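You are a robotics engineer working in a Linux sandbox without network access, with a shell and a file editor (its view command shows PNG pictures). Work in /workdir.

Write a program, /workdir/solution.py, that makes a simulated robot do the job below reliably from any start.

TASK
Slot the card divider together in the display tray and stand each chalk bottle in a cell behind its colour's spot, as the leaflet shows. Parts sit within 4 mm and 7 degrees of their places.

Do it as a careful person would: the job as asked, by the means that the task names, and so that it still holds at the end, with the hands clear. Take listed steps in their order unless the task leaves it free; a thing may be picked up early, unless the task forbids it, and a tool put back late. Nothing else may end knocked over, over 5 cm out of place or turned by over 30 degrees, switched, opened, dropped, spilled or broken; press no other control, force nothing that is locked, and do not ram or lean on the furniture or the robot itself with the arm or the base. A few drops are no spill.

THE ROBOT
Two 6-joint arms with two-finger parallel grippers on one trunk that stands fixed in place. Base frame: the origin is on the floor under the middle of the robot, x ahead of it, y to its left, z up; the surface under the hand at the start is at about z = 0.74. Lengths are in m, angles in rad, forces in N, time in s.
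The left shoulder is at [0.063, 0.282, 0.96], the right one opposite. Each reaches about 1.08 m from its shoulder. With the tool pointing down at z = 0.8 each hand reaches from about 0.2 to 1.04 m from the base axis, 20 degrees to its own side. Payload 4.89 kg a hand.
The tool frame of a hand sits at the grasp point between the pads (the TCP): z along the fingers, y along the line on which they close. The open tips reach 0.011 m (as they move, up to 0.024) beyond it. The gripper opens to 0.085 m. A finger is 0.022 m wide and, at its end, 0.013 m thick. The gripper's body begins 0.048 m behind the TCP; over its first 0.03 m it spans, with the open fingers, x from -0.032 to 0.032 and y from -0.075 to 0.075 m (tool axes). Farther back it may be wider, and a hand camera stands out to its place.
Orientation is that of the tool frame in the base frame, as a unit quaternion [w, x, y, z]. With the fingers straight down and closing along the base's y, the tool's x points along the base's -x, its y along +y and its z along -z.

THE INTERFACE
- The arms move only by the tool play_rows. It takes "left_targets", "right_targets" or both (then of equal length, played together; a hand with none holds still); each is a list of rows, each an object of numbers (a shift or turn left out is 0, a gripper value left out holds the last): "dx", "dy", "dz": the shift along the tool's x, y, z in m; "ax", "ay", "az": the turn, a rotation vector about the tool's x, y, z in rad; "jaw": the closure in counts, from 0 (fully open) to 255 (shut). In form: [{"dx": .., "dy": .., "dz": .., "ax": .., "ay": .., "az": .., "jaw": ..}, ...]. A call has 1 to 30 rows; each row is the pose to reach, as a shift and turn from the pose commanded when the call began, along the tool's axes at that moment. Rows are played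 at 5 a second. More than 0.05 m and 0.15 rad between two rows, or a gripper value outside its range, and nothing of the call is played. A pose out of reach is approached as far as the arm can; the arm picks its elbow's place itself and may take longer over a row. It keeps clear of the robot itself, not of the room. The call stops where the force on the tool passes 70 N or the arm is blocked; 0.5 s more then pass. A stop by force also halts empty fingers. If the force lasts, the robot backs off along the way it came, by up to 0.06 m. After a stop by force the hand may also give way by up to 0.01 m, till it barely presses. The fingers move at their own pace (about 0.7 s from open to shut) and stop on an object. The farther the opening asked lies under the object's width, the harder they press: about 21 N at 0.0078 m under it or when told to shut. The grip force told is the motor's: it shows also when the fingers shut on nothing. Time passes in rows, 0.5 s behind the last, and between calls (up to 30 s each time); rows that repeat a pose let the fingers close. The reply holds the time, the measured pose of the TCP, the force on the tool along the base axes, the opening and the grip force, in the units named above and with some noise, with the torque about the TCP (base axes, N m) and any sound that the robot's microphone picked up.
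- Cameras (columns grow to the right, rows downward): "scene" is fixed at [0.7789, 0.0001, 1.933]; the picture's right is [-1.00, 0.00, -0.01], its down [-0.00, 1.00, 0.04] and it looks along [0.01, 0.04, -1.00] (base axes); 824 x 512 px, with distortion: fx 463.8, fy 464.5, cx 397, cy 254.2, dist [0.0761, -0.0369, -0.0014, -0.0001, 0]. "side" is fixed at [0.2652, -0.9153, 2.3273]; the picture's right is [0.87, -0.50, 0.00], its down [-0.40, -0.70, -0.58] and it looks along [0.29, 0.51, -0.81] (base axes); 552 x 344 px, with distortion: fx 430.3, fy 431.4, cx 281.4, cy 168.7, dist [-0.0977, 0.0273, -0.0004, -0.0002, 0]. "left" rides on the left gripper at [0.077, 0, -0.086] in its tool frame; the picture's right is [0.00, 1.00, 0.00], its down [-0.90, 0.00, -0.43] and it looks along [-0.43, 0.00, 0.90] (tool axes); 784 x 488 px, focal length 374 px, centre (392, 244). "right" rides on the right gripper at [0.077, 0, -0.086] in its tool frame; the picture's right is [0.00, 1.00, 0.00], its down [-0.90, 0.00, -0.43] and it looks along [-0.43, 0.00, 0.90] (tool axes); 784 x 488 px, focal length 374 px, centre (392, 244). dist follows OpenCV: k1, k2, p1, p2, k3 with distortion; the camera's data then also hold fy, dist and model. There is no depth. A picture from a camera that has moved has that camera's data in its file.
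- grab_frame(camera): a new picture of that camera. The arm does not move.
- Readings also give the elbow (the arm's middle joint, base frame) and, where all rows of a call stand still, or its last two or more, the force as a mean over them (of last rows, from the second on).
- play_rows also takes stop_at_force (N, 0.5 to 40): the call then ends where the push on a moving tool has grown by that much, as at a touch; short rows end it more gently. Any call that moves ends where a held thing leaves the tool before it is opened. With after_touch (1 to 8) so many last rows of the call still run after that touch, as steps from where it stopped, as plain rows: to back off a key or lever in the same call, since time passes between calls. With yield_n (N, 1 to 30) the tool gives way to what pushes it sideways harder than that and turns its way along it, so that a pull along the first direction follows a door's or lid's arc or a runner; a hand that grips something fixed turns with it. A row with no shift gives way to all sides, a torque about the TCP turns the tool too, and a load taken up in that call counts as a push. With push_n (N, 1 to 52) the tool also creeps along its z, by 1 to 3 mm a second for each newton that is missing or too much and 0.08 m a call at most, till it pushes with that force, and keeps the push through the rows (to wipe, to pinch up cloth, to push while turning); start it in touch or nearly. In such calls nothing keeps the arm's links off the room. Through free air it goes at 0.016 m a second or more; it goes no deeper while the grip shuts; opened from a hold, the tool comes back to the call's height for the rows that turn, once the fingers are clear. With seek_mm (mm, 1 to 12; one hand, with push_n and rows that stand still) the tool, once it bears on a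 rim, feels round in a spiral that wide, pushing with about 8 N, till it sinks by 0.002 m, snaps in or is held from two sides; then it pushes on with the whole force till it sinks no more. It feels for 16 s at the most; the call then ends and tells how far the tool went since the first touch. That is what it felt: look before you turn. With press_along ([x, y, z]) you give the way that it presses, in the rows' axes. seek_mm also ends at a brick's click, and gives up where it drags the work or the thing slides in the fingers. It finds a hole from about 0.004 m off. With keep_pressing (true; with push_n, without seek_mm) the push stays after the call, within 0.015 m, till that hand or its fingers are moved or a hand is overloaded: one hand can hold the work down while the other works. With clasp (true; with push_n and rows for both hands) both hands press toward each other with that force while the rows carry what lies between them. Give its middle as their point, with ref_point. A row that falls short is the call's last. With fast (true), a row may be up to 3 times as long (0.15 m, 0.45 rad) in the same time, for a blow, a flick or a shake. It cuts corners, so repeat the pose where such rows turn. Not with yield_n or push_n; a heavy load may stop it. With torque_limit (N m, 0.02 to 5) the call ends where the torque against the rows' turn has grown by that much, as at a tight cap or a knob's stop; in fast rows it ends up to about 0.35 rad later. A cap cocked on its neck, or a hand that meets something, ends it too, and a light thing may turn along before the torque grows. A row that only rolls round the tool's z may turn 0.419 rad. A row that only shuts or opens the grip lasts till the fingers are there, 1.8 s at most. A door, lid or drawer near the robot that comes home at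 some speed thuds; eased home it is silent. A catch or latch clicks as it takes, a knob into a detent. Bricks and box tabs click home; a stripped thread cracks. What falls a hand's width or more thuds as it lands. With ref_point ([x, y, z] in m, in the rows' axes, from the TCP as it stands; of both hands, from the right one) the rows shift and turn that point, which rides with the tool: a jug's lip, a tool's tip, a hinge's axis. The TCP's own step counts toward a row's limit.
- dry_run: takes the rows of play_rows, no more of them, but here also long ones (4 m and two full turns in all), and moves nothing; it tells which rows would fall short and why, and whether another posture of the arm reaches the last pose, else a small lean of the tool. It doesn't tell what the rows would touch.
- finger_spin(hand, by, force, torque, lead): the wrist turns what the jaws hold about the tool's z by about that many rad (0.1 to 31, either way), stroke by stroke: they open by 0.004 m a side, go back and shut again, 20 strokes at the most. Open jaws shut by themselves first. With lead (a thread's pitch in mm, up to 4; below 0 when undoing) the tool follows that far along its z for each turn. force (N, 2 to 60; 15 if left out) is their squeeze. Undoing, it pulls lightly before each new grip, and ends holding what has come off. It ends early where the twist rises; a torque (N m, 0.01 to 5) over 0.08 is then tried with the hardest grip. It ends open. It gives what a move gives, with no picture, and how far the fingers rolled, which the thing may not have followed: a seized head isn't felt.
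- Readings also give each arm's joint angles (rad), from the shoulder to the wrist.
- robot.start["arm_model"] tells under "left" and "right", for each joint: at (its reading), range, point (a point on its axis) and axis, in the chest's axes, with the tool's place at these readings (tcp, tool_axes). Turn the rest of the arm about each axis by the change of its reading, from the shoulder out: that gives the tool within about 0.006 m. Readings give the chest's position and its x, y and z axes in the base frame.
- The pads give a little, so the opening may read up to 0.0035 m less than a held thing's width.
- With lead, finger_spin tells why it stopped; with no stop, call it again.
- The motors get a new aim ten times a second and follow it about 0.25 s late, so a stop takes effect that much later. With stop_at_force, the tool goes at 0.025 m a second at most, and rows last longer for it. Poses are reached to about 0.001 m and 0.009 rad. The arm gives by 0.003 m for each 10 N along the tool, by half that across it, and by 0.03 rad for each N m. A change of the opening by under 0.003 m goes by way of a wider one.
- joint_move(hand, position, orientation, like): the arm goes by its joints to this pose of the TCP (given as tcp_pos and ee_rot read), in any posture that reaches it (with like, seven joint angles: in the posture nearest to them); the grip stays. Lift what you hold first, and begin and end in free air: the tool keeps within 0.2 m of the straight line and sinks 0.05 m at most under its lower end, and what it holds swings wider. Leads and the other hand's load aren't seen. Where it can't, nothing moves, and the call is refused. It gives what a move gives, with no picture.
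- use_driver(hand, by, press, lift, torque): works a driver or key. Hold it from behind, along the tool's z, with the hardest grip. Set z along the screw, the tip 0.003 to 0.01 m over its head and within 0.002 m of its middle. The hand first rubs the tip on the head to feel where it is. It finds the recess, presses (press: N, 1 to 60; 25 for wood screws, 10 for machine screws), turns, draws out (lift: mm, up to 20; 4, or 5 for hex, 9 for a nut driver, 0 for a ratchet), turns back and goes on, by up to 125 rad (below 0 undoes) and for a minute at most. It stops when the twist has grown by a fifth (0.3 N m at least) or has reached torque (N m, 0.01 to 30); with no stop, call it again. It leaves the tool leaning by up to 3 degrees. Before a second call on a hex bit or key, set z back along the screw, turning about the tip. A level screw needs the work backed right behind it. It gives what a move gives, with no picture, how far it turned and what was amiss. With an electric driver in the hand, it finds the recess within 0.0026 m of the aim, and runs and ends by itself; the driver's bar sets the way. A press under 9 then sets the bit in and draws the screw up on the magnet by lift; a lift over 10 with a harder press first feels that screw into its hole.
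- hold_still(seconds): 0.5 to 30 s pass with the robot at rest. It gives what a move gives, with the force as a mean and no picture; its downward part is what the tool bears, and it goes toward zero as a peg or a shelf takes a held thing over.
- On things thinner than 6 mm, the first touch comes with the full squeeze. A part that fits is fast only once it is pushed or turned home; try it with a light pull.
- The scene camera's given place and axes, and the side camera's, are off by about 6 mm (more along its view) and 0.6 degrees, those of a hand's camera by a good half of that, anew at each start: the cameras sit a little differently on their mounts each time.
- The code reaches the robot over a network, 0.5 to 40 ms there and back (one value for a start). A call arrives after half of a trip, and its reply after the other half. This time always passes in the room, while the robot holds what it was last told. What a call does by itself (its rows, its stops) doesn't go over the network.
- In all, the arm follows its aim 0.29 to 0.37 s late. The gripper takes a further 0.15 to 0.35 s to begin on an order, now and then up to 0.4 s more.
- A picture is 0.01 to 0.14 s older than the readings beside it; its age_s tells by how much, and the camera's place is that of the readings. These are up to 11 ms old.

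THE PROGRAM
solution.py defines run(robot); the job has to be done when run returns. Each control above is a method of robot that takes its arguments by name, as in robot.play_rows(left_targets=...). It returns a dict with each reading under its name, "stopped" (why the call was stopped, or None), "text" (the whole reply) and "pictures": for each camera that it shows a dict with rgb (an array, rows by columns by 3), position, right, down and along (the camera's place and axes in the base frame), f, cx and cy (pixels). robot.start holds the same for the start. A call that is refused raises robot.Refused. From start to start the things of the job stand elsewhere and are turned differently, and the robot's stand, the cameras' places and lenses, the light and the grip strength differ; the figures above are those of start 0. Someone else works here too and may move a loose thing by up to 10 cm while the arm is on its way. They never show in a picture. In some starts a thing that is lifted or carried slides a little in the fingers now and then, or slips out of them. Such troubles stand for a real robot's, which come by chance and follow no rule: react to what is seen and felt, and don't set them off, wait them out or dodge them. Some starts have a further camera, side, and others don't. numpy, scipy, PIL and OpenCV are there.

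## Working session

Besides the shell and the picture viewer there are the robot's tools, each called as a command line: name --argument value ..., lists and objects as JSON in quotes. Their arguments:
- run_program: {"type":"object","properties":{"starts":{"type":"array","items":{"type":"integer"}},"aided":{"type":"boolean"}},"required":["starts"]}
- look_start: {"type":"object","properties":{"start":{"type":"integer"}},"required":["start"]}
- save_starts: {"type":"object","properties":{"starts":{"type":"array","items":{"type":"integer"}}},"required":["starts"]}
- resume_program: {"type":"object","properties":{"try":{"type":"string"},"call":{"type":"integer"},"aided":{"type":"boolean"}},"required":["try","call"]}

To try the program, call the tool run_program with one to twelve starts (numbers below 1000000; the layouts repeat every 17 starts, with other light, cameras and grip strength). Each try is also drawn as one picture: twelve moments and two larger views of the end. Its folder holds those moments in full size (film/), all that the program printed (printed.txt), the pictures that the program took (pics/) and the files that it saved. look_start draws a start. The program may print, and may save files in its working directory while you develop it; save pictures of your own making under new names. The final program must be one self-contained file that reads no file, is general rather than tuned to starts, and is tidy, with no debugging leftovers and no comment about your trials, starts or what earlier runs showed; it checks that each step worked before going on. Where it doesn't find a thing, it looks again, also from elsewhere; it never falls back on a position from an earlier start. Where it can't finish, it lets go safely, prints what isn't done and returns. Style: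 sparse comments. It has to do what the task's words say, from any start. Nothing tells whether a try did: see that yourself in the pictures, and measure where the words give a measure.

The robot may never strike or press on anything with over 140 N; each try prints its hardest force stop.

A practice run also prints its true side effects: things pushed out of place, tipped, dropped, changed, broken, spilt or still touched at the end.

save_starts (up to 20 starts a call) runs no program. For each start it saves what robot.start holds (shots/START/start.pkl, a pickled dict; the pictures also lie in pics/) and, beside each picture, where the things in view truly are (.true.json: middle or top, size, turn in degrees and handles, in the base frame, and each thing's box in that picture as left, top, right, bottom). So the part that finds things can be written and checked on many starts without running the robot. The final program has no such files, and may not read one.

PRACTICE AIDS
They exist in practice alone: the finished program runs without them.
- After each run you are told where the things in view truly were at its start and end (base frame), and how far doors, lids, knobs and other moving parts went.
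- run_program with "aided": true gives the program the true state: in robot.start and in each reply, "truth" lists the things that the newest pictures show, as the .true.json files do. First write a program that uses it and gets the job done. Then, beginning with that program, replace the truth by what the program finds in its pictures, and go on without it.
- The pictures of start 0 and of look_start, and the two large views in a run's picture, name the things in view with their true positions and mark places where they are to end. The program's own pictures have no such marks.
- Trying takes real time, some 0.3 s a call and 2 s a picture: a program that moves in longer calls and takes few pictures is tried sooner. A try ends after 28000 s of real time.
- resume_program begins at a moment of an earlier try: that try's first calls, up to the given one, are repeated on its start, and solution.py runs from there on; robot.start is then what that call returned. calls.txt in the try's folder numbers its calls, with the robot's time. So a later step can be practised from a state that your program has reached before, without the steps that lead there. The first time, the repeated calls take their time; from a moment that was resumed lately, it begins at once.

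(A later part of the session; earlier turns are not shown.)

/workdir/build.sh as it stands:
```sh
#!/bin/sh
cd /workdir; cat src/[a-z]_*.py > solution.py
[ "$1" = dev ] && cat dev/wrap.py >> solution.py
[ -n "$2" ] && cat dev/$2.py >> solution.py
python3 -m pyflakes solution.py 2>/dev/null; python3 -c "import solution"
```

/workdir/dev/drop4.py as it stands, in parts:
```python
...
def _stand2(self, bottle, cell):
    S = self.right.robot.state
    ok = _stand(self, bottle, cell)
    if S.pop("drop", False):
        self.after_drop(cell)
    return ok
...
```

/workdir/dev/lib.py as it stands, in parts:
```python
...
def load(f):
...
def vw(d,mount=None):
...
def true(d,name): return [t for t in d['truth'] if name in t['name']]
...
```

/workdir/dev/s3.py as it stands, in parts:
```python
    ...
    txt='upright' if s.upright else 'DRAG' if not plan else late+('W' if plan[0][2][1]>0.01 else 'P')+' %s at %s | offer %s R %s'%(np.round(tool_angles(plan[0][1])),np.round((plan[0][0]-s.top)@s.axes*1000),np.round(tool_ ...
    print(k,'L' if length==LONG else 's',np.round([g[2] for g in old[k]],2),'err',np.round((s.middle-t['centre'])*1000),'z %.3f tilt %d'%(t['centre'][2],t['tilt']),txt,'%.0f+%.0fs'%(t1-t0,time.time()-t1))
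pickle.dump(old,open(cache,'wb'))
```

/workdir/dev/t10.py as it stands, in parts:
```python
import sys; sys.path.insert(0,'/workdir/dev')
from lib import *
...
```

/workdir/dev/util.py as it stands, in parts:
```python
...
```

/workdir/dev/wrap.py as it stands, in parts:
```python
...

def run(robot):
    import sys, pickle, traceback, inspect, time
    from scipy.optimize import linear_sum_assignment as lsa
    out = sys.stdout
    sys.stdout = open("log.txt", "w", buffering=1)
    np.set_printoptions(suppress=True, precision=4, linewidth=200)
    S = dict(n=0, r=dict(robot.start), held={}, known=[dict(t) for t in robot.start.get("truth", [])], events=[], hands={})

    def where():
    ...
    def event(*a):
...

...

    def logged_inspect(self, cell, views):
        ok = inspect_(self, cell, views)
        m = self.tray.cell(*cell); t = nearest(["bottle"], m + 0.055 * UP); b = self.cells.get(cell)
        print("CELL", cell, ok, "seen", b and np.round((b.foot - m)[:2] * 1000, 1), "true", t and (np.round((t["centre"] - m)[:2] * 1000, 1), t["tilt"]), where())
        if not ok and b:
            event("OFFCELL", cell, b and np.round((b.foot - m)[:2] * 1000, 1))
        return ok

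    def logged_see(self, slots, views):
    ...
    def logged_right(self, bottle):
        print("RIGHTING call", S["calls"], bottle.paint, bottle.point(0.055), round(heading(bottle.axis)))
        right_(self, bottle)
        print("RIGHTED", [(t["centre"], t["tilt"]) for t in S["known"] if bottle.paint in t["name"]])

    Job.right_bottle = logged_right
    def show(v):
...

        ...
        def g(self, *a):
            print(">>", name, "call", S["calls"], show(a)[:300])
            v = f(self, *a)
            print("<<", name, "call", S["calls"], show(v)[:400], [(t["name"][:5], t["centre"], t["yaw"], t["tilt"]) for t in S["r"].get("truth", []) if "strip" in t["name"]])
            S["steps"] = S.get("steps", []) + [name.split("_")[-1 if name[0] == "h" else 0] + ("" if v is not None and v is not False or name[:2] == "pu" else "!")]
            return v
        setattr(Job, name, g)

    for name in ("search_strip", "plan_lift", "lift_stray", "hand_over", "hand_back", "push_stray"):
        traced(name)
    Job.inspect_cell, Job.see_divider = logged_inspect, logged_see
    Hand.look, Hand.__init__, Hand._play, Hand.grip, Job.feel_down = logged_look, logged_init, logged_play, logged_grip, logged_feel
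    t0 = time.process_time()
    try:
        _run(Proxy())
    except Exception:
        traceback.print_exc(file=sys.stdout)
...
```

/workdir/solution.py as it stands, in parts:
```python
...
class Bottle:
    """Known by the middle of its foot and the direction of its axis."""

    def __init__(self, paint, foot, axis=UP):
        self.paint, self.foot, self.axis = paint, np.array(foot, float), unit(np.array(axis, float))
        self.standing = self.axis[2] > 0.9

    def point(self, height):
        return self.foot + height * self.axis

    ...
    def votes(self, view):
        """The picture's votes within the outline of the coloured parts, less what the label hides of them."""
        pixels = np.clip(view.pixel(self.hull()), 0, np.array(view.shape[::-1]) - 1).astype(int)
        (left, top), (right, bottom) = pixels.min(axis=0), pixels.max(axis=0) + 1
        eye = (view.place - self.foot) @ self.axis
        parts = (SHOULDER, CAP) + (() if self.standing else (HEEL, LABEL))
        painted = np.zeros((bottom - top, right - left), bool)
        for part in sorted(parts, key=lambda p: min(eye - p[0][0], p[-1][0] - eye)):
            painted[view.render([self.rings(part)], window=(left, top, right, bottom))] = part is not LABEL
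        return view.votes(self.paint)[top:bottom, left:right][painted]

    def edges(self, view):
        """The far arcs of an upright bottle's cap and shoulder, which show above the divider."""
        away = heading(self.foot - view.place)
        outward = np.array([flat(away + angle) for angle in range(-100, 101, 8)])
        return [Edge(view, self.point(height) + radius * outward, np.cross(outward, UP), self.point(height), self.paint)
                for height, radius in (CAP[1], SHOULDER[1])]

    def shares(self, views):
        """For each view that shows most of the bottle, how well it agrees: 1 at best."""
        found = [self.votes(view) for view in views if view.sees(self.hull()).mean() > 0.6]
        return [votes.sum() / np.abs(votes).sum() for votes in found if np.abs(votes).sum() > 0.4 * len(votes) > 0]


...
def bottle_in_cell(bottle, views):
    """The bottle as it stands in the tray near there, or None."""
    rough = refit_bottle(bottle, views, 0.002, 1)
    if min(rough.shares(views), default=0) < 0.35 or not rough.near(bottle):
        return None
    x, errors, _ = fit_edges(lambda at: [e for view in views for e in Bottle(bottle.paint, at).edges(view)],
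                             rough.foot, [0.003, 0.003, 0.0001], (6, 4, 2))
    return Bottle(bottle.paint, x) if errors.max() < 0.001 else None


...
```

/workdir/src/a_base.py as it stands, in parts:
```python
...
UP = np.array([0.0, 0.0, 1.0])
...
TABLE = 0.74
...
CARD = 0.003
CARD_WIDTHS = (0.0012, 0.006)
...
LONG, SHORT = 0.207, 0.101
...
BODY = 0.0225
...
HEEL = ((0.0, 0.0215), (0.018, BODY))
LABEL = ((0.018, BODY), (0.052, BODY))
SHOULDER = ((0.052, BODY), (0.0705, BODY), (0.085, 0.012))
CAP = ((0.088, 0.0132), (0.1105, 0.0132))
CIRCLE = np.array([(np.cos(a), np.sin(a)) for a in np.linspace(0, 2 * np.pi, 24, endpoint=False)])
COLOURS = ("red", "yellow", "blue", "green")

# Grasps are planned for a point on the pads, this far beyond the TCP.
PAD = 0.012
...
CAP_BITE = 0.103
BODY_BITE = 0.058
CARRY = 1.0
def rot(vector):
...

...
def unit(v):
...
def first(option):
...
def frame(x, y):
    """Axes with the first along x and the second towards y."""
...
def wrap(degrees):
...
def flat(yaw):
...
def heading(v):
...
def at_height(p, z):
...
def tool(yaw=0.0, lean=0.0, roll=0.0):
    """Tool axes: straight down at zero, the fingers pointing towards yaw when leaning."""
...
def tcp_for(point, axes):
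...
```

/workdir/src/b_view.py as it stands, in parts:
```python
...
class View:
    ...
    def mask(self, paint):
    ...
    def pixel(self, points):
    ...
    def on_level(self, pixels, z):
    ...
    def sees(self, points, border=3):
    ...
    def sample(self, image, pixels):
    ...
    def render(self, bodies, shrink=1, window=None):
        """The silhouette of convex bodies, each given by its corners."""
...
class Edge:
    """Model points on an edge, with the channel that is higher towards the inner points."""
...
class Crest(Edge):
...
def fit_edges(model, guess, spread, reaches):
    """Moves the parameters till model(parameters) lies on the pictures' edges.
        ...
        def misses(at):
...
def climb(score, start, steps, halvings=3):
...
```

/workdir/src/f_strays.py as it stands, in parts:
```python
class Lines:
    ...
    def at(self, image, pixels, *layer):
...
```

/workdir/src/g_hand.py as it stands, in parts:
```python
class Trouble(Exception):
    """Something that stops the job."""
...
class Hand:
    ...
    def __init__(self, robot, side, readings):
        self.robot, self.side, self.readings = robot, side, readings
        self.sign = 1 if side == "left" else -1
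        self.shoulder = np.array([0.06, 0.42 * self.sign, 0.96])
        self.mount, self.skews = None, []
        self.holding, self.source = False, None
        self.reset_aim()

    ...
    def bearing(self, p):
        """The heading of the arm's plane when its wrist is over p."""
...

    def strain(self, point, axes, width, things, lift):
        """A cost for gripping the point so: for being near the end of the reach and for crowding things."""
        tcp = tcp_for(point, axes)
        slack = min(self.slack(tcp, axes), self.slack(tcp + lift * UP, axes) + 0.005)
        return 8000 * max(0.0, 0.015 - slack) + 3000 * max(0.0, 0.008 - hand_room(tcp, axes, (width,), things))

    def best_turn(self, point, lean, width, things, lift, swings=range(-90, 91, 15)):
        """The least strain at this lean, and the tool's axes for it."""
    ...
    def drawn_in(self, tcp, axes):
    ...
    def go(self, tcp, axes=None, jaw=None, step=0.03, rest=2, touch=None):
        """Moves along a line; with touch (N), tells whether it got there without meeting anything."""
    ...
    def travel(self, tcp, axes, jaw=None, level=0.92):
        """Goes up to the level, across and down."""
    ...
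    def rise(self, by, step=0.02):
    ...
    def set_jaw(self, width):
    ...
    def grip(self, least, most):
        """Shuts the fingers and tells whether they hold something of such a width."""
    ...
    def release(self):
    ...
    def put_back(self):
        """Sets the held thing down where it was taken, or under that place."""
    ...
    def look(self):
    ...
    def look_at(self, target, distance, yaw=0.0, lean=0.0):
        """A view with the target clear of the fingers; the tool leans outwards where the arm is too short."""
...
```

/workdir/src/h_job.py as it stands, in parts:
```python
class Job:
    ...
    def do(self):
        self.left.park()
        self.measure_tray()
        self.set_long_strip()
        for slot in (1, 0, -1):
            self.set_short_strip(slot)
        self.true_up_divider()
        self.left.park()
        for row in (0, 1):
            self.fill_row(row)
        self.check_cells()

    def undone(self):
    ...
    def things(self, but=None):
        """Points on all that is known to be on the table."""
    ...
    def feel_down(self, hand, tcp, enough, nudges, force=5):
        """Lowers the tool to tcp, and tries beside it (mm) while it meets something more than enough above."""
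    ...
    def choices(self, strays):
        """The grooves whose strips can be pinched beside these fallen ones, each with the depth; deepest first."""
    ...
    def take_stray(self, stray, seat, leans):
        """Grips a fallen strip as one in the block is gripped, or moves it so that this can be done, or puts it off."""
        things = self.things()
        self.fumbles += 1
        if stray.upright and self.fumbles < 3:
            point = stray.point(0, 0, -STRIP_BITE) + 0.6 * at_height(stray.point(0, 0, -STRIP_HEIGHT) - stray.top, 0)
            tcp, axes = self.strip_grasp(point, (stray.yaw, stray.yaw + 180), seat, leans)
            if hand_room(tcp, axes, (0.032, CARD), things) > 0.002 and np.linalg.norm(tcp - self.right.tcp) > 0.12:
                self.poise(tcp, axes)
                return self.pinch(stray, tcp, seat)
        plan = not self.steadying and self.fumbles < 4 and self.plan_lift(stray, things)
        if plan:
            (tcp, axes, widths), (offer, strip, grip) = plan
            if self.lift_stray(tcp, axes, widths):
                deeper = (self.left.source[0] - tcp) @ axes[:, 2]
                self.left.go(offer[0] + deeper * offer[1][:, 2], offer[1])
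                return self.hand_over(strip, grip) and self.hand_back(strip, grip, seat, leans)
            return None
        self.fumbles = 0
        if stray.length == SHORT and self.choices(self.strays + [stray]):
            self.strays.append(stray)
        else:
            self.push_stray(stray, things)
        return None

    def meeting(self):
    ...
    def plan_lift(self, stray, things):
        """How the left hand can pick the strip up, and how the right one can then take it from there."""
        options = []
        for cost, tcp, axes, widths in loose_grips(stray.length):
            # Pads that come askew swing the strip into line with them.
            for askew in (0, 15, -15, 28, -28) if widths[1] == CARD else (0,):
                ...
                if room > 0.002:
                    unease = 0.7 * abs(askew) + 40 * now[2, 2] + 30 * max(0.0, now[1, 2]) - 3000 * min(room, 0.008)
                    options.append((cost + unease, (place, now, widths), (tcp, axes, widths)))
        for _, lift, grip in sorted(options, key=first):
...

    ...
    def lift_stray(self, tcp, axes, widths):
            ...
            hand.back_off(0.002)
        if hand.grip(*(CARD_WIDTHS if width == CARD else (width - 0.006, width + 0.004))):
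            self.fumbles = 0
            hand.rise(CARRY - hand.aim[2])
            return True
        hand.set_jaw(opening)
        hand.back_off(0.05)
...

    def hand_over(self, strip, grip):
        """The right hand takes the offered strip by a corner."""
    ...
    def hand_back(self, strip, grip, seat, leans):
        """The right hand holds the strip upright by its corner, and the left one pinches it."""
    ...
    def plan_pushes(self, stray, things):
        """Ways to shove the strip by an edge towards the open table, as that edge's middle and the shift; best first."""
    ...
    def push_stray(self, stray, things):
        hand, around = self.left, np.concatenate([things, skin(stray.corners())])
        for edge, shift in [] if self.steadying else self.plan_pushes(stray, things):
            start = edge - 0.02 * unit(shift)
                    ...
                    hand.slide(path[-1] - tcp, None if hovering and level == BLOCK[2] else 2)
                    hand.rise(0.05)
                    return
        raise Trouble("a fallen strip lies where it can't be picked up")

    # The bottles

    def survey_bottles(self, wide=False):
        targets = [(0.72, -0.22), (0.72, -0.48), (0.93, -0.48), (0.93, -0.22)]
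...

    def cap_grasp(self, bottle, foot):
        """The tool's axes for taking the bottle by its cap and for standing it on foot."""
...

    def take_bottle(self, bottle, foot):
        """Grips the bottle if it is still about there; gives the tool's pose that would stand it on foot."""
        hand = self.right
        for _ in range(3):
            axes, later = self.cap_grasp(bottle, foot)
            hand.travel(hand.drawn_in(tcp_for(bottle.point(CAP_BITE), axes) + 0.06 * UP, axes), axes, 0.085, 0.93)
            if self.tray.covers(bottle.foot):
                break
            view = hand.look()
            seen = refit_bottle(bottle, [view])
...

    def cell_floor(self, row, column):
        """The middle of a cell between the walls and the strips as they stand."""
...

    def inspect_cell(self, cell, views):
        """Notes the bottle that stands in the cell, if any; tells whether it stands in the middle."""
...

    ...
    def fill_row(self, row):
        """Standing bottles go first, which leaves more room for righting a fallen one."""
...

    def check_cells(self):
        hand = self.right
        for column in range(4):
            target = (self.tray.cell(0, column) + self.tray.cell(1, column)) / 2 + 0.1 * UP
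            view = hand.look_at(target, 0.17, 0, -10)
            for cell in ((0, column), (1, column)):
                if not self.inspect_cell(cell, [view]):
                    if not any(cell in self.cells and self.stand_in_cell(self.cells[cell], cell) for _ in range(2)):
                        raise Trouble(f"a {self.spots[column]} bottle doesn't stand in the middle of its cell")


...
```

View /workdir/runs/029_start2/film.png

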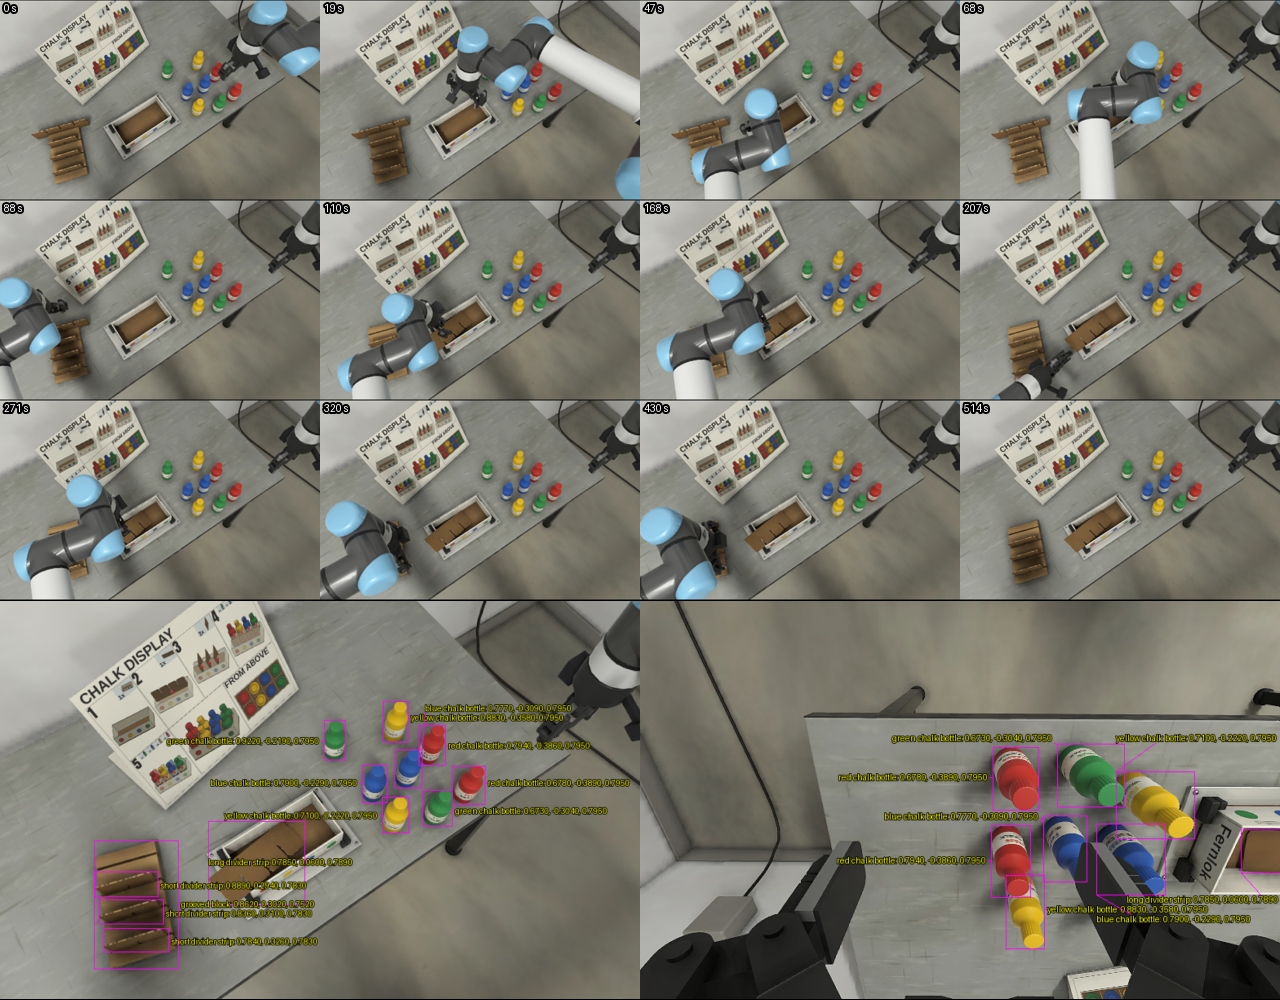

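```bash
cd /workdir; cp -r src src_v2; cat > src/e_bottles.py <<'EOF'


class Bottle:
    """Known by the middle of its foot and the direction of its axis."""

    def __init__(self, paint, foot, axis=UP):
        self.paint, self.foot, self.axis = paint, np.array(foot, float), unit(np.array(axis, float))
        self.standing, self.lying = self.axis[2] > 1 - 1e-9, abs(self.axis[2]) < 1e-9
        self.axes = np.roll(frame(self.axis, UP + [0.001, 0, 0]), -1, axis=1)

    def point(self, height):
        return self.foot + height * self.axis

    def moved(self, shift, degrees=(0, 0, 0)):
        axis = rot(np.radians(degrees)) @ self.axis
        return Bottle(self.paint, self.point(0.06) + shift - 0.06 * axis, axis)

    def near(self, other):
        return np.linalg.norm(self.point(0.06) - other.point(0.06)) < 0.03

    def rings(self, profile):
        return np.vstack([self.point(height) + radius * CIRCLE @ self.axes.T[:2] for height, radius in profile])

    def skin(self):
        heights = np.linspace(0, CAP[1][0], 15)
        return self.rings(zip(heights, np.interp(heights, *zip(*HEEL, *SHOULDER, *CAP))))

    def hull(self):
        return self.rings(CAP + SHOULDER + (() if self.standing else HEEL))

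    def covers(self, view, pixel):
        return view.render([self.rings(HEEL + SHOULDER), self.rings(CAP)])[pixel[1], pixel[0]]

    def votes(self, view):
        """The picture's votes within the outline of the coloured parts, less what the label hides of them."""
        pixels = np.clip(view.pixel(self.hull()), 0, np.array(view.shape[::-1]) - 1).astype(int)
        (left, top), (right, bottom) = pixels.min(axis=0), pixels.max(axis=0) + 1
        eye = (view.place - self.foot) @ self.axis
        parts = (SHOULDER, CAP) + (() if self.standing else (HEEL, LABEL))
        painted = np.zeros((bottom - top, right - left), bool)
        for part in sorted(parts, key=lambda p: min(eye - p[0][0], p[-1][0] - eye)):
            painted[view.render([self.rings(part)], window=(left, top, right, bottom))] = part is not LABEL
        return view.votes(self.paint)[top:bottom, left:right][painted]

    def score(self, views):
        return sum(self.votes(view).sum() for view in views)

    def shares(self, views):
        """For each view that shows most of the bottle, how well it agrees: 1 at best."""
        found = [self.votes(view) for view in views if view.sees(self.hull()).mean() > 0.6]
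        return [votes.sum() / np.abs(votes).sum() for votes in found if np.abs(votes).sum() > 0.4 * len(votes) > 0]

    def shows(self, views):
        """Whether two or more views agree on it; what a fallen one lies behind or leans on may hide parts of it."""
        shares = self.shares(views)
        if self.standing:
            return len(shares) > 1 and min(shares) > 0.75
        return len(shares) > 1 and np.median(shares) > (0.7 if self.lying else 0.55)

    def edges(self, view):
        """The far arcs of an upright bottle's cap and shoulder, which show above the divider."""
        away = heading(self.foot - view.place)
        outward = np.array([flat(away + angle) for angle in range(-100, 101, 8)])
        return [Edge(view, self.point(height) + radius * outward, np.cross(outward, UP), self.point(height), self.paint)
                for height, radius in (CAP[1], SHOULDER[1])]


def refit_bottle(bottle, views, step=0.004, halvings=4):
    """The bottle near where it was: standing, lying or leaning as before."""
    free = (1, 1, 0, 0, 0, 0) if bottle.standing else (1, 1, 0, 0, 0, 2000) if bottle.lying else (1, 1, 1, 2000, 2000, 2000)
    _, x = climb(lambda at: bottle.moved(at[:3], at[3:]).score(views), np.zeros(6), step * np.array(free), halvings)
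    return bottle.moved(x[:3], x[3:])


def bottle_in_cell(bottle, views):
    """The bottle as it stands in the tray near there, or None."""
    rough = refit_bottle(bottle, views, 0.002, 1)
    if min(rough.shares(views), default=0) < 0.35 or not rough.near(bottle):
        return None
    x, errors, _ = fit_edges(lambda at: [e for view in views for e in Bottle(bottle.paint, at).edges(view)],
                             rough.foot, [0.003, 0.003, 0.0001], (6, 4, 2))
    return Bottle(bottle.paint, x) if errors.max() < 0.001 else None


def bottle_on_table(paint, view, pixel, views):
    """The bottle, standing or lying, whose thick part shows at the pixel; or None."""
    high, low = view.on_level(pixel, TABLE + 0.07), view.on_level(pixel, TABLE + BODY)
    lying = [Bottle(paint, low - 0.065 * flat(yaw), flat(yaw)) for yaw in range(0, 360, 20)]
    for guess in (Bottle(paint, at_height(high, TABLE)), max(lying, key=lambda b: b.score([view]))):
        bottle = refit_bottle(guess, [view], 0.008, 1)
        if min(bottle.shares([view]), default=0) > 0.55:
            bottle = refit_bottle(bottle, views, 0.004, 2)
            if bottle.shows(views):
                return bottle
    return None


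def bottle_anywhere(paint, view, pixel, views):
    """The same for a bottle in any pose; the other views tell how far along the line of sight it is."""
    points = np.array([view.on_level(pixel, z) for z in np.arange(0.76, 0.92, 0.005)])
    support = np.sum([v.sample(v.votes(paint), v.pixel(points)) * v.sees(points) for v in views], axis=0)
    point = points[gaussian_filter1d(support, 2).argmax()]
    views = sorted((v for v in views if v.sees(point)), key=lambda v: np.linalg.norm(v.place - point))[:5]
    if support.max() < 2.5:
        return None
    axes = [tool(yaw, lean)[:, 2] for yaw in range(0, 360, 30) for lean in range(15, 180, 30)]
    guesses = sorted((Bottle(paint, point - 0.07 * axis, axis) for axis in axes), key=lambda b: -b.score(views))
    bottle = max((refit_bottle(guess, views, 0.008, 2) for guess in guesses[:3]), key=lambda b: b.score(views))
    return bottle if bottle.shows(views) and bottle.skin()[:, 2].min() > TABLE - 0.005 else None


def find_bottles(views, paint, known, finder):
    """The bottles of a colour, other than the known ones, that the finder makes of the views' patches."""
    found, tried = [], []
    for view in views:
        room = cv2.distanceTransform(view.mask(paint).astype(np.uint8), cv2.DIST_L2, 3)
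        peaks = np.argwhere((room > 6) & (room == cv2.dilate(room, np.ones((21, 21), np.uint8))))[:, ::-1]
        for peak in sorted(peaks, key=lambda p: -room[p[1], p[0]]):
            place, others = view.on_level(peak, TABLE + 0.07), [b for b in known + found if b.paint == paint]
            if len(others) > 1 or not 0.4 < place[0] < 1.25 or abs(place[1]) > 0.9:
                continue
            if any(np.linalg.norm(place - p) < 0.005 for p in tried) or any(b.covers(view, peak) for b in others):
                continue
            tried.append(place)
            bottle = finder(paint, view, peak, views)
            if bottle and not any(bottle.near(other) for other in others):
                found.append(bottle)
    return found


EOF
cat > dev/b1.py <<'EOF'
import sys; sys.path.insert(0,'/workdir/dev')
from lib import *
import time, itertools
def groups(run):
    fs=sorted(glob.glob(run+'/*.pkl')); out=[]
    for k,g in itertools.groupby(fs,key=lambda f:os.path.basename(f).split('_',2)[2]):
        g=list(g)
        if 'survey' in k or 'after_drop' in k: out.append(g[-9:] if len(g)>=9 else g[-4:])
    return out
for run in sys.argv[1:]:
    for g in groups(run):
        ds=[load(f) for f in g]; views=[vw(d) for d in ds]
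        T={}
        for d in ds:
            for t in true(d,'bottle'): T[t['name'],tuple(np.round(t['centre'],2))]=t
        T=[t for t in true(ds[-1],'bottle')]+[t for t in T.values()]
        last=[]
        for t in T:
            if t['centre'][2]>0.7 and sum(q['name']==t['name'] for q in last)<2 and not any(np.linalg.norm(np.subtract(t['centre'],q['centre']))<0.02 for q in last): last.append(t)
        if all(t['tilt']<3 and t['centre'][2]<0.81 for t in last) and '-a' not in os.environ.get('OPT',''): continue
        known=[Bottle(t['name'].split()[0],np.array(t['centre'])-0.055*UP) for t in last if abs(t['centre'][2]-0.805)<0.002 and t['tilt']<3]
        t0=time.time(); found=[]
        for paint in COLOURS: found+=find_bottles(views,paint,known,bottle_on_table)
        t1=time.time()
        if len(g)>4 or 'after' in g[0]:
            for paint in COLOURS: found+=find_bottles(views,paint,known+found,bottle_anywhere)
        out=[]
        for t in last:
            if abs(t['centre'][2]-0.805)<0.002 and t['tilt']<3: continue
            c=[b for b in found if b.paint in t['name'] and np.linalg.norm(b.point(0.055)-t['centre'])<0.03]
            if c:
                b=c[0]; found.remove(b); e=np.linalg.norm(b.point(0.055)-t['centre'])*1000
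                if t['tilt']>3 or e>3 or not b.standing: out.append('%s t%d:%s e%.1f t%.0f s%.2f'%(t['name'][:3],t['tilt'],'S' if b.standing else 'L' if b.lying else 'F',e,np.degrees(np.arccos(b.axis[2])),np.median(b.shares(views))))
            elif t['tilt']>3 or 'after' not in g[0]: out.append('MISS %s t%d %s'%(t['name'][:3],t['tilt'],t['centre']))
        out+=['FALSE %s %s %s s%.2f'%(b.paint,b.point(0.055),b.axis,np.median(b.shares(views))) for b in found]
        print(g[0].split('runs/')[1][:22],len(g),'%.0f+%.0fs'%(t1-t0,time.time()-t1),' | '.join(out),flush=True)
EOF
(python3 -u dev/b1.py runs/029_start{1,3,4,5} > /tmp/o1 2>&1 &  python3 -u dev/b1.py runs/029_start{9,10,6} > /tmp/o2 2>&1; wait); cat /tmp/o1 /tmp/o2
```

```text
029_start1/041_right_a 4 3+6s yel t0:S e3.2 t0 s0.85 | gre t91:L e2.0 t90 s0.85
029_start1/045_right_s 4 2+0s MISS gre t91 [0.572, -0.275, 0.762]
029_start1/053_right_a 4 2+0s red t90:L e1.3 t90 s0.87 | gre t91:L e1.3 t90 s0.86
029_start1/057_right_s 4 3+0s MISS red t90 [0.62, 0.05, 0.762] | MISS gre t91 [0.572, -0.275, 0.762]
029_start1/065_right_a 4 5+3s red t90:L e1.6 t90 s0.85 | yel t109:F e2.1 t112 s0.69 | gre t91:L e1.5 t90 s0.85
029_start3/030_right_a 4 7+31s red t152:F e24.6 t19 s0.82 | FALSE red [ 0.7  -0.18  0.79] [-0.47 -0.02 -0.88] s0.93
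029_start3/034_right_s 4 4+0s MISS red t152 [0.706, -0.183, 0.795]
029_start3/042_right_a 4 6+6s red t152:F e26.8 t21 s0.76 | gre t90:L e2.0 t90 s0.95 | FALSE red [ 0.7  -0.18  0.8 ] [-0.55  0.08 -0.83] s0.76
029_start3/046_right_s 4 4+0s MISS red t152 [0.706, -0.183, 0.795] | gre t90:L e1.0 t90 s0.95
029_start3/054_right_a 4 5+2s red t90:L e1.2 t90 s0.94 | red t152:F e28.7 t24 s0.71 | gre t90:L e2.3 t90 s0.94
029_start3/058_right_s 4 4+0s red t90:L e2.6 t90 s0.91 | MISS red t152 [0.706, -0.183, 0.795] | gre t90:L e1.4 t90 s0.95
029_start3/066_right_s 4 4+0s red t90:L e1.5 t90 s0.95 | MISS red t152 [0.706, -0.183, 0.795] | gre t90:L e1.3 t90 s0.94
029_start3/072_right_s 4 3+0s MISS red t152 [0.706, -0.183, 0.795] | gre t90:L e1.1 t90 s0.95
029_start3/078_right_a 4 4+6s red t152:F e29.8 t23 s0.70 | gre t90:L e2.4 t90 s0.95 | FALSE red [ 0.7  -0.18  0.8 ] [-0.6   0.03 -0.8 ] s0.77
029_start3/095_right_s 9 9+14s red t152:F e1.0 t151 s0.93 | gre t90:L e1.3 t90 s0.94 | FALSE red [ 0.73 -0.18  0.82] [-0.31  0.13  0.94] s0.65
029_start4/032_right_a 4 9+20s yel t0:F e0.7 t0 s0.95
029_start5/044_right_a 4 2+0s red t90:L e2.0 t90 s0.80
029_start5/048_right_s 4 1+0s red t90:L e1.2 t90 s0.91
029_start5/056_right_a 4 4+5s MISS red t90 [0.767, -0.313, 0.762] | gre t40:F e9.3 t57 s0.82
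029_start5/060_right_s 4 2+0s red t90:L e0.7 t90 s0.74 | MISS gre t40 [0.752, -0.222, 0.822]
029_start5/079_right_s 9 6+2s red t90:L e0.8 t90 s0.73 | gre t40:F e3.0 t42 s0.92
029_start9/038_right_a 4 3+7s blu t90:L e1.9 t90 s0.88
029_start9/042_right_s 4 1+0s blu t90:L e1.5 t90 s0.87
029_start9/050_right_a 4 2+5s blu t90:L e1.8 t90 s0.88
029_start9/054_right_s 4 2+0s blu t90:L e1.3 t90 s0.90
029_start9/068_right_a 4 2+15s MISS blu t97 [0.791, -0.129, 0.764]
029_start9/072_right_s 4 2+0s blu t97:L e2.4 t90 s0.87
029_start10/038_right_ 4 5+7s MISS blu t90 [0.828, -0.329, 0.762]
029_start10/042_right_ 4 1+0s blu t90:L e1.3 t90 s0.91
029_start10/050_right_ 4 3+0s blu t90:L e1.9 t90 s0.92 | gre t90:L e0.6 t90 s0.87
029_start10/056_right_ 4 4+9s MISS blu t90 [0.829, -0.331, 0.762] | MISS gre t90 [0.969, -0.233, 0.762]
029_start10/060_right_ 4 3+0s blu t90:L e1.5 t90 s0.94 | gre t90:L e1.1 t90 s0.95
029_start10/066_right_ 4 3+0s gre t90:L e1.0 t90 s0.96
029_start10/074_right_ 4 1+0s gre t90:L e1.6 t90 s0.94
029_start10/086_right_ 4 3+8s gre t48:F e2.7 t49 s0.94
029_start10/103_right_ 9 7+35s gre t48:F e2.2 t49 s0.95
029_start6/034_right_s 4 1+0s red t90:L e1.8 t90 s0.95
029_start6/042_right_a 4 2+10s MISS red t90 [0.689, -0.471, 0.762]
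029_start6/046_right_s 4 2+0s red t90:L e1.6 t90 s0.95
029_start6/058_right_s 4 2+0s red t90:L e0.6 t90 s0.94
```

```bash
cd /workdir; cat > /tmp/e2.py <<'EOF'
import sys; sys.path.insert(0,'/workdir/dev'); from sub import sub
sub('src/e_bottles.py','''    guesses = sorted((Bottle(paint, point - 0.07 * axis, axis) for axis in axes), key=lambda b: -b.score(views))
    bottle = max((refit_bottle(guess, views, 0.008, 2) for guess in guesses[:3]), key=lambda b: b.score(views))
''','''    fits = []
    for height in (0.07, 0.005):
        guesses = sorted((Bottle(paint, point - height * axis, axis) for axis in axes), key=lambda b: -b.score(views))
        fits += [refit_bottle(guess, views, 0.008, 2) for guess in guesses[:2]]
    bottle = max(fits, key=lambda b: b.score(views))
''')
sub('src/e_bottles.py','''    point = points[gaussian_filter1d(support, 2).argmax()]
    views = sorted((v for v in views if v.sees(point)), key=lambda v: np.linalg.norm(v.place - point))[:5]
    if support.max() < 2.5:
        return None
''','''    if support.max() < 2.5:
        return None
    point = points[gaussian_filter1d(support, 2).argmax()]
    views = sorted((v for v in views if v.sees(point)), key=lambda v: np.linalg.norm(v.place - point))[:5]
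''')
sub('src/e_bottles.py','''whose thick part shows at the pixel''','''whose shoulder shows at the pixel''')
sub('src/e_bottles.py','''np.linalg.norm(self.point(0.06) - other.point(0.06)) < 0.03''','''np.linalg.norm(self.point(0.05) - other.point(0.05)) < 0.038''')

# hand: misses
sub('src/g_hand.py','''        self.holding, self.source = False, None
''','''        self.holding, self.source, self.misses = False, None, []
''')
sub('src/g_hand.py','''    def strain(self, point''','''    def has_missed(self, tcp, axes):
        return any(np.linalg.norm(tcp - p) < 0.015 and np.sum(axes * a) > 2.9 for p, a in self.misses)

    def strain(self, point''')
sub('src/h_job.py','''        plan = not self.steadying and self.fumbles < 4 and self.plan_lift(stray, things)
        if plan:
            (tcp, axes, widths), (offer, strip, grip) = plan
            if self.lift_stray(tcp, axes, widths):
                deeper = (self.left.source[0] - tcp) @ axes[:, 2]
                self.left.go(offer[0] + deeper * offer[1][:, 2], offer[1])
                return self.hand_over(strip, grip) and self.hand_back(strip, grip, seat, leans)
            return None
        self.fumbles = 0
        if stray.length == SHORT and self.choices(self.strays + [stray]):
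            self.strays.append(stray)
        else:
            self.push_stray(stray, things)
        return None
''','''        plan = not self.steadying and self.plan_lift(stray, things)
        if not plan or self.fumbles > 3:
            self.fumbles = 0
            if stray.length == SHORT and self.choices(self.strays + [stray]):
                self.strays.append(stray)
                return None
            if not self.steadying and self.push_stray(stray, things):
                return None
            if not plan:
                raise Trouble("a fallen strip lies where it can't be picked up")
        (tcp, axes, widths), (offer, strip, grip) = plan
        if not self.lift_stray(tcp, axes, widths):
            return None
        deeper = (self.left.source[0] - tcp) @ axes[:, 2]
        self.left.go(offer[0] + deeper * offer[1][:, 2], offer[1])
        return self.hand_over(strip, grip) and self.hand_back(strip, grip, seat, leans)
''')
sub('src/h_job.py','''                    options.append((cost + unease, (place''','''                    unease += 60 * self.left.has_missed(place, now)
                    options.append((cost + unease, (place''')
sub('src/h_job.py','''        if hand.grip(*(CARD_WIDTHS if width == CARD else (width - 0.006, width + 0.004))):
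            self.fumbles = 0
            hand.rise(CARRY - hand.aim[2])
            return True
''','''        if hand.grip(*((CARD_WIDTHS[0], 0.012) if width == CARD else (width - 0.006, width + 0.004))):
            self.fumbles = 0
            hand.rise(CARRY - hand.aim[2])
            return True
        hand.misses.append((tcp, axes))
''')
sub('src/h_job.py','''for edge, shift in [] if self.steadying else self.plan_pushes(stray, things):''','''for edge, shift in self.plan_pushes(stray, things):''')
sub('src/h_job.py','''                    hand.rise(0.05)
                    return
        raise Trouble("a fallen strip lies where it can't be picked up")
''','''                    hand.rise(0.05)
                    return True
        return False
''')

s=open('/workdir/src/h_job.py').read()
a=s.index('    def survey_bottles('); b=s.index('    def cap_grasp(')
s=s[:a]+'''    def survey_bottles(self, wide):
        """Finds the bottles that stand or lie on the table; if wide, also farther off, in the tray or against it."""
        targets = [(0.72, -0.22), (0.72, -0.48), (0.93, -0.48), (0.93, -0.22)]
        if wide:
            targets += [(0.9, 0.0), (0.82, 0.17), (0.65, 0.15), (0.62, -0.08), (0.6, -0.35), (0.75, -0.68), (1.02, -0.35)]
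        views = [self.right.look_at(np.array([x, y, TABLE + 0.07]), 0.38, 0, 30 * max(0.0, x - 0.72)) for x, y in targets]
        placed = list(self.cells.values())
        self.bottles = [bottle for bottle in find_bottles(views, placed, bottle_on_table)
                        if not self.tray.covers(bottle.point(0.055))]
        if wide:
            self.bottles += find_bottles(views, placed + self.bottles, bottle_anywhere)

'''+s[b:]
a=s.index('    def inspect_cell('); b=s.index('    def check_cells(')
s=s[:a]+'''    def inspect_cell(self, cell, view):
        """Notes the bottle that stands in the cell; tells whether there is one."""
        middle = self.tray.cell(*cell)
        self.cells.pop(cell, None)
        bottle = bottle_in_cell(Bottle(self.spots[cell[1]], middle), [view])
        if bottle and np.linalg.norm(bottle.foot - middle) < 0.012:
            self.cells[cell] = bottle
        return cell in self.cells

    def filled(self, cell):
        return cell in self.cells and np.linalg.norm(self.cells[cell].foot - self.tray.cell(*cell)) < 0.0028

    def stand_in_cell(self, bottle, cell):
        """One try at it, from the table or from elsewhere in the cell."""
        hand, foot = self.right, self.cell_floor(*cell)
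        try:
            pose = self.take_bottle(bottle, foot)
            if pose:
                tcp, axes = pose
                if bottle in self.bottles:
                    self.bottles.remove(bottle)
                    self.vacated.append(bottle.foot)
                    hand.rise(CARRY - hand.aim[2], 0.025)
                    hand.go(hand.drawn_in(at_height(tcp, CARRY), axes), axes)
                    hand.go(tcp + 0.1 * UP)
                else:
                    hand.go(tcp + 0.005 * UP, axes, step=0.002)
                nudges = [(0, 0)] + [r * flat(yaw)[:2] for r in (2.5, 5) for yaw in (0, 180, 90, 270)]
                if self.feel_down(hand, tcp - 0.005 * UP, 0.035, nudges, 4):
                    hand.release()
                    hand.rise(0.04)
                    hand.go(hand.drawn_in(tcp + 0.075 * UP, axes), jaw=0.06)
                    if self.inspect_cell(cell, hand.look()):
                        return
                else:
                    hand.put_back()
        except Lost:
            pass
        self.bottles = []
        self.inspect_cell(cell, hand.look_at(foot + 0.1 * UP, 0.18))

    def fill_cells(self):
        """Standing bottles go first, which leaves more room for righting a fallen one; the back row goes first."""
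        for _ in range(50):
            todo = [cell for cell in CELLS if not self.filled(cell)]
            if not todo:
                return
            options = [(cell, self.cells[cell]) for cell in todo if cell in self.cells]
            cell, bottle = options[0] if options else self.next_bottle(todo)
            if bottle.standing:
                self.stand_in_cell(bottle, cell)
            else:
                self.right_bottle(bottle)
        raise Trouble("a bottle could not be brought to its cell")

    def next_bottle(self, todo):
        """The cell to fill next and the bottle for it; looks about while not all bottles are accounted for."""
        def choice():
            options = [(cell, b) for cell in todo for b in self.bottles if b.paint == self.spots[cell[1]]]
            return min(options, key=lambda o: (not self.tray.covers(o[1].point(0.055), 0.03), not o[1].standing,
                                               o[0][0], o[1].foot[0]), default=None)

        if not choice():
            self.survey_bottles(wide=False)
            for _ in range(2):
                if len(self.bottles) < len(todo):
                    self.survey_bottles(wide=True)
                if choice():
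                    break
            else:
                raise Trouble(f"no {self.spots[todo[0][1]]} bottle was found")
        return choice()

    def plan_regrip(self, bottle, things):
        """How to grip a fallen bottle: at what height on it, at what lean against its axis, and the tool's axes."""
        hand, plans = self.right, []
        heights = (BODY_BITE, CAP_BITE) if bottle.axis[2] > 0.5 else (BODY_BITE, 0.025)
        for height, lean, side, spin in itertools.product(heights, (0, 20, 35, 40, 45, 50, 70, 90, 105, 120, 135, 145),
                                                          (1, -1), range(0, 360, 10)):
            point, axes = bottle.point(height), bottle.axes @ tool(spin, side * lean)
            if axes[2, 2] < -0.5 and abs(axes[2, 1]) < 0.55 and (height == CAP_BITE or lean >= 35):
                cost = hand.strain(point, axes, opening_for(height), things, 0.1) + 25 * abs(axes[2, 1]) + lean / 3
                cost += 25 * (lean > 50) + 15 * (height < BODY_BITE) + 40 * hand.has_missed(tcp_for(point, axes), axes)
                plans.append((cost, height, side * lean, axes))
        cost, *plan = min(plans, key=first)
        if cost > 150:
            raise Trouble(f"a fallen {bottle.paint} bottle can't be reached")
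        return plan

    def plan_setdown(self, bottle, height, lean, things):
        """The tool's pose that stands a bottle so gripped on a free place, or else lays it there with its cap nearer."""
        hand, options = self.right, []
        places = self.vacated + [np.array([x, y, TABLE]) for x in (0.7, 0.78, 0.86) for y in (-0.26, -0.34, -0.42, -0.5)]
        footprint = cKDTree(things[:, :2])
        for place in places:
            if abs(lean) <= 50:
                goal, slant, swings, span = place + height * UP, lean, range(-150, 151, 15), 0.0
            else:
                swings = [swing for swing in wrap(np.array([90, 135, -135, -90]) + 180 * (lean > 0)) if abs(swing) < 150]
                goal, slant, span = place + BODY * UP, lean - np.sign(lean) * 90, 0.04
            strain, axes = hand.best_turn(goal, slant, opening_for(height), things, 0.1, swings)
            crowding = max(0.0, 0.09 + span - footprint.query(place[:2])[0])
            options.append((strain + 1500 * crowding + 200 * np.linalg.norm(place[:2] - (0.78, -0.36)), tcp_for(goal, axes), axes))
        return min(options, key=first)[1:]

    def right_bottle(self, bottle):
        """Stands a fallen bottle up on a free place, or first lays it there so that the arm can."""
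        hand = self.right
        self.bottles.remove(bottle)
        things, self.bottles = self.things(), []
        swings = (0, -30) if bottle.lying else (0, -70, 70)
        views = [hand.look_at(bottle.point(0.055), 0.24, hand.bearing(bottle.foot) + swing) for swing in swings]
        bottle = refit_bottle(bottle, views)
        if not bottle.shows(views):
            return
        height, lean, axes = self.plan_regrip(bottle, things)
        goal, later = self.plan_setdown(bottle, height, lean, things)
        tcp, opening = tcp_for(bottle.point(height), axes), opening_for(height)
        hand.travel(hand.drawn_in(tcp + 0.08 * UP, axes), axes, opening, 0.97)
        try:
            if not hand.go(tcp, step=0.005, touch=4):
                hand.rise(0.001)
            if hand.aim[2] < tcp[2] + 0.012 and hand.grip(opening - 0.026, opening - 0.014):
                goal = goal + later @ (hand.aim - tcp) @ axes if False else goal + later @ axes.T @ (hand.aim - tcp)
                hand.travel(goal + 0.03 * UP, later, level=CARRY if self.tray.covers(tcp, 0.05) or tcp[1] > -0.2 else 0.95)
                hand.go(goal - 0.012 * UP, step=0.003, touch=3)
            else:
                hand.misses.append((tcp, axes))
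            hand.set_jaw(opening + 0.002)
            hand.go(hand.aim - 0.05 * hand.aim_axes[:, 2] + 0.02 * UP, step=0.015, rest=0)
        except Lost:
            pass

'''+s[b:]
a=s.index('    def check_cells('); b=s.index('def run(robot)')
s=s[:a]+'''    def check_cells(self):
        for column in range(4):
            target = (self.tray.cell(0, column) + self.tray.cell(1, column)) / 2 + 0.1 * UP
            view = self.right.look_at(target, 0.17, 0, -10)
            for row in (0, 1):
                self.inspect_cell((row, column), view)
        return all(map(self.filled, CELLS))


'''+s[b:]
s=s.replace('''        for row in (0, 1):
            self.fill_row(row)
        self.check_cells()
''','''        for _ in range(3):
            self.fill_cells()
            if self.check_cells():
                return
        raise Trouble("not all bottles stand in the middle of their cells")
''')
s=s.replace("goal + later @ (hand.aim - tcp) @ axes if False else goal + later","goal + later")
open('/workdir/src/h_job.py','w').write(s)

sub('src/a_base.py','''COLOURS = ("red", "yellow", "blue", "green")
''','''COLOURS = ("red", "yellow", "blue", "green")
CELLS = [(row, column) for row in range(2) for column in range(4)]
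''')
s=open('/workdir/src/e_bottles.py').read()
a=s.index('def find_bottles(')
s=s[:a]+'''def find_bottles(views, known, finder):
    """The bottles, other than the known ones, that the finder makes of the views' coloured patches."""
    found, tried = [], []
    for paint, view in itertools.product(COLOURS, views):
        room = cv2.distanceTransform(view.mask(paint).astype(np.uint8), cv2.DIST_L2, 3)
        peaks = np.argwhere((room > 6) & (room == cv2.dilate(room, np.ones((21, 21), np.uint8))))[:, ::-1]
        for peak in sorted(peaks, key=lambda p: -room[p[1], p[0]]):
            place, others = view.on_level(peak, TABLE + 0.07), [b for b in known + found if b.paint == paint]
            if len(others) > 1 or not 0.4 < place[0] < 1.25 or abs(place[1]) > 0.9:
                continue
            if any(np.linalg.norm(place - p) < 0.005 for p in tried) or any(b.covers(view, peak) for b in others):
                continue
            tried.append(place)
            bottle = finder(paint, view, peak, views)
            if bottle and not any(bottle.near(other) for other in others):
                found.append(bottle)
    return found


def opening_for(height):
    return 0.048 if height == CAP_BITE else 0.064


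'''
open('/workdir/src/e_bottles.py','w').write(s)
sub('dev/b1.py','for paint in COLOURS: found+=find_bottles(views,paint,known,bottle_on_table)','found+=find_bottles(views,known,bottle_on_table)')
sub('dev/b1.py','for paint in COLOURS: found+=find_bottles(views,paint,known+found,bottle_anywhere)','found+=find_bottles(views,known+found,bottle_anywhere)')
sub('dev/wrap.py','''    def logged_inspect(self, cell, views):
        ok = inspect_(self, cell, views)
''','''    def logged_inspect(self, cell, views):
        there = inspect_(self, cell, views); ok = self.filled(cell)
''')
sub('dev/wrap.py','''            event("OFFCELL", cell, b and np.round((b.foot - m)[:2] * 1000, 1))
        return ok
''','''            event("OFFCELL", cell, b and np.round((b.foot - m)[:2] * 1000, 1))
        return there
''')
sub('dev/wrap.py','''bottle.point(0.055), round(heading(bottle.axis)))
        right_(self, bottle)
        print("RIGHTED", [(t["centre"], t["tilt"]) for t in S["known"] if bottle.paint in t["name"]])
''','''bottle.point(0.055), round(heading(bottle.axis)), "tilt", round(np.degrees(np.arccos(bottle.axis[2]))))
        right_(self, bottle)
        print("RIGHTED", [(t["centre"], t["tilt"]) for t in S["known"] if bottle.paint in t["name"]])
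        S["steps"] = S.get("steps", []) + ["right:" + bottle.paint[0] + ("L" if bottle.lying else "F")]
''')
sub('dev/wrap.py','''    for name in ("search_strip",''','''    def shown(name):
        f = getattr(Job, name)

        def g(self, *a):
            v = f(self, *a)
            print("==", name, show(v)[:300])
            return v
        setattr(Job, name, g)

    shown("plan_regrip"); shown("plan_setdown")
    survey_ = Job.survey_bottles

    def logged_survey(self, wide):
        survey_(self, wide)
        print("SURVEY", wide, [(b.paint[0], np.round(b.point(0.055), 3).tolist(), round(np.degrees(np.arccos(b.axis[2])))) for b in self.bottles])
        if wide:
            S["steps"] = S.get("steps", []) + ["wide"]
    Job.survey_bottles = logged_survey

    for name in ("search_strip",''')
EOF
python3 /tmp/e2.py; ./build.sh dev;  (python3 -u dev/b1.py runs/029_start3 > /tmp/o1 2>&1 & OPT=-a python3 -u dev/b1.py runs/028* > /tmp/o2 2>&1; wait); cat /tmp/o1 /tmp/o2
```

```text
029_start3/030_right_a 4 9+54s red t152:F e2.6 t152 s0.93
029_start3/034_right_s 4 3+0s MISS red t152 [0.706, -0.183, 0.795]
029_start3/042_right_a 4 5+23s red t152:F e6.1 t150 s0.88 | gre t90:L e2.0 t90 s0.95
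029_start3/046_right_s 4 3+0s MISS red t152 [0.706, -0.183, 0.795] | gre t90:L e1.0 t90 s0.95
029_start3/054_right_a 4 4+10s red t90:L e1.2 t90 s0.94 | red t152:F e3.5 t150 s0.90 | gre t90:L e2.3 t90 s0.94
029_start3/058_right_s 4 3+0s red t90:L e2.6 t90 s0.91 | MISS red t152 [0.706, -0.183, 0.795] | gre t90:L e1.4 t90 s0.95
029_start3/066_right_s 4 4+0s red t90:L e1.5 t90 s0.95 | MISS red t152 [0.706, -0.183, 0.795] | gre t90:L e1.3 t90 s0.94
029_start3/072_right_s 4 3+0s MISS red t152 [0.706, -0.183, 0.795] | gre t90:L e1.1 t90 s0.95
029_start3/078_right_a 4 3+22s red t152:F e4.5 t150 s0.88 | gre t90:L e2.4 t90 s0.95
029_start3/095_right_s 9 9+55s red t152:F e2.6 t157 s0.91 | gre t90:L e1.3 t90 s0.94
028_start12/027_right_ 4 1+0s 
028_start12/033_right_ 4 1+0s 
028_start25/029_right_ 4 2+0s 
028_start25/037_right_ 4 2+0s 
028_start29/027_right_ 4 1+0s 
028_start31/027_right_ 4 1+0s 
028_start32/027_right_ 4 2+0s 
028_start35/027_right_ 4 2+0s 
028_start35/041_right_ 4 1+0s 
028_start35/049_right_ 4 1+0s 
028_start35/059_right_ 4 0+0s 
028_start7/027_right_s 4 1+0s 
028_start7/045_right_s 4 1+0s 
028_start8/027_right_s 4 2+0s 
028_start8/041_right_s 4 1+0s 
```

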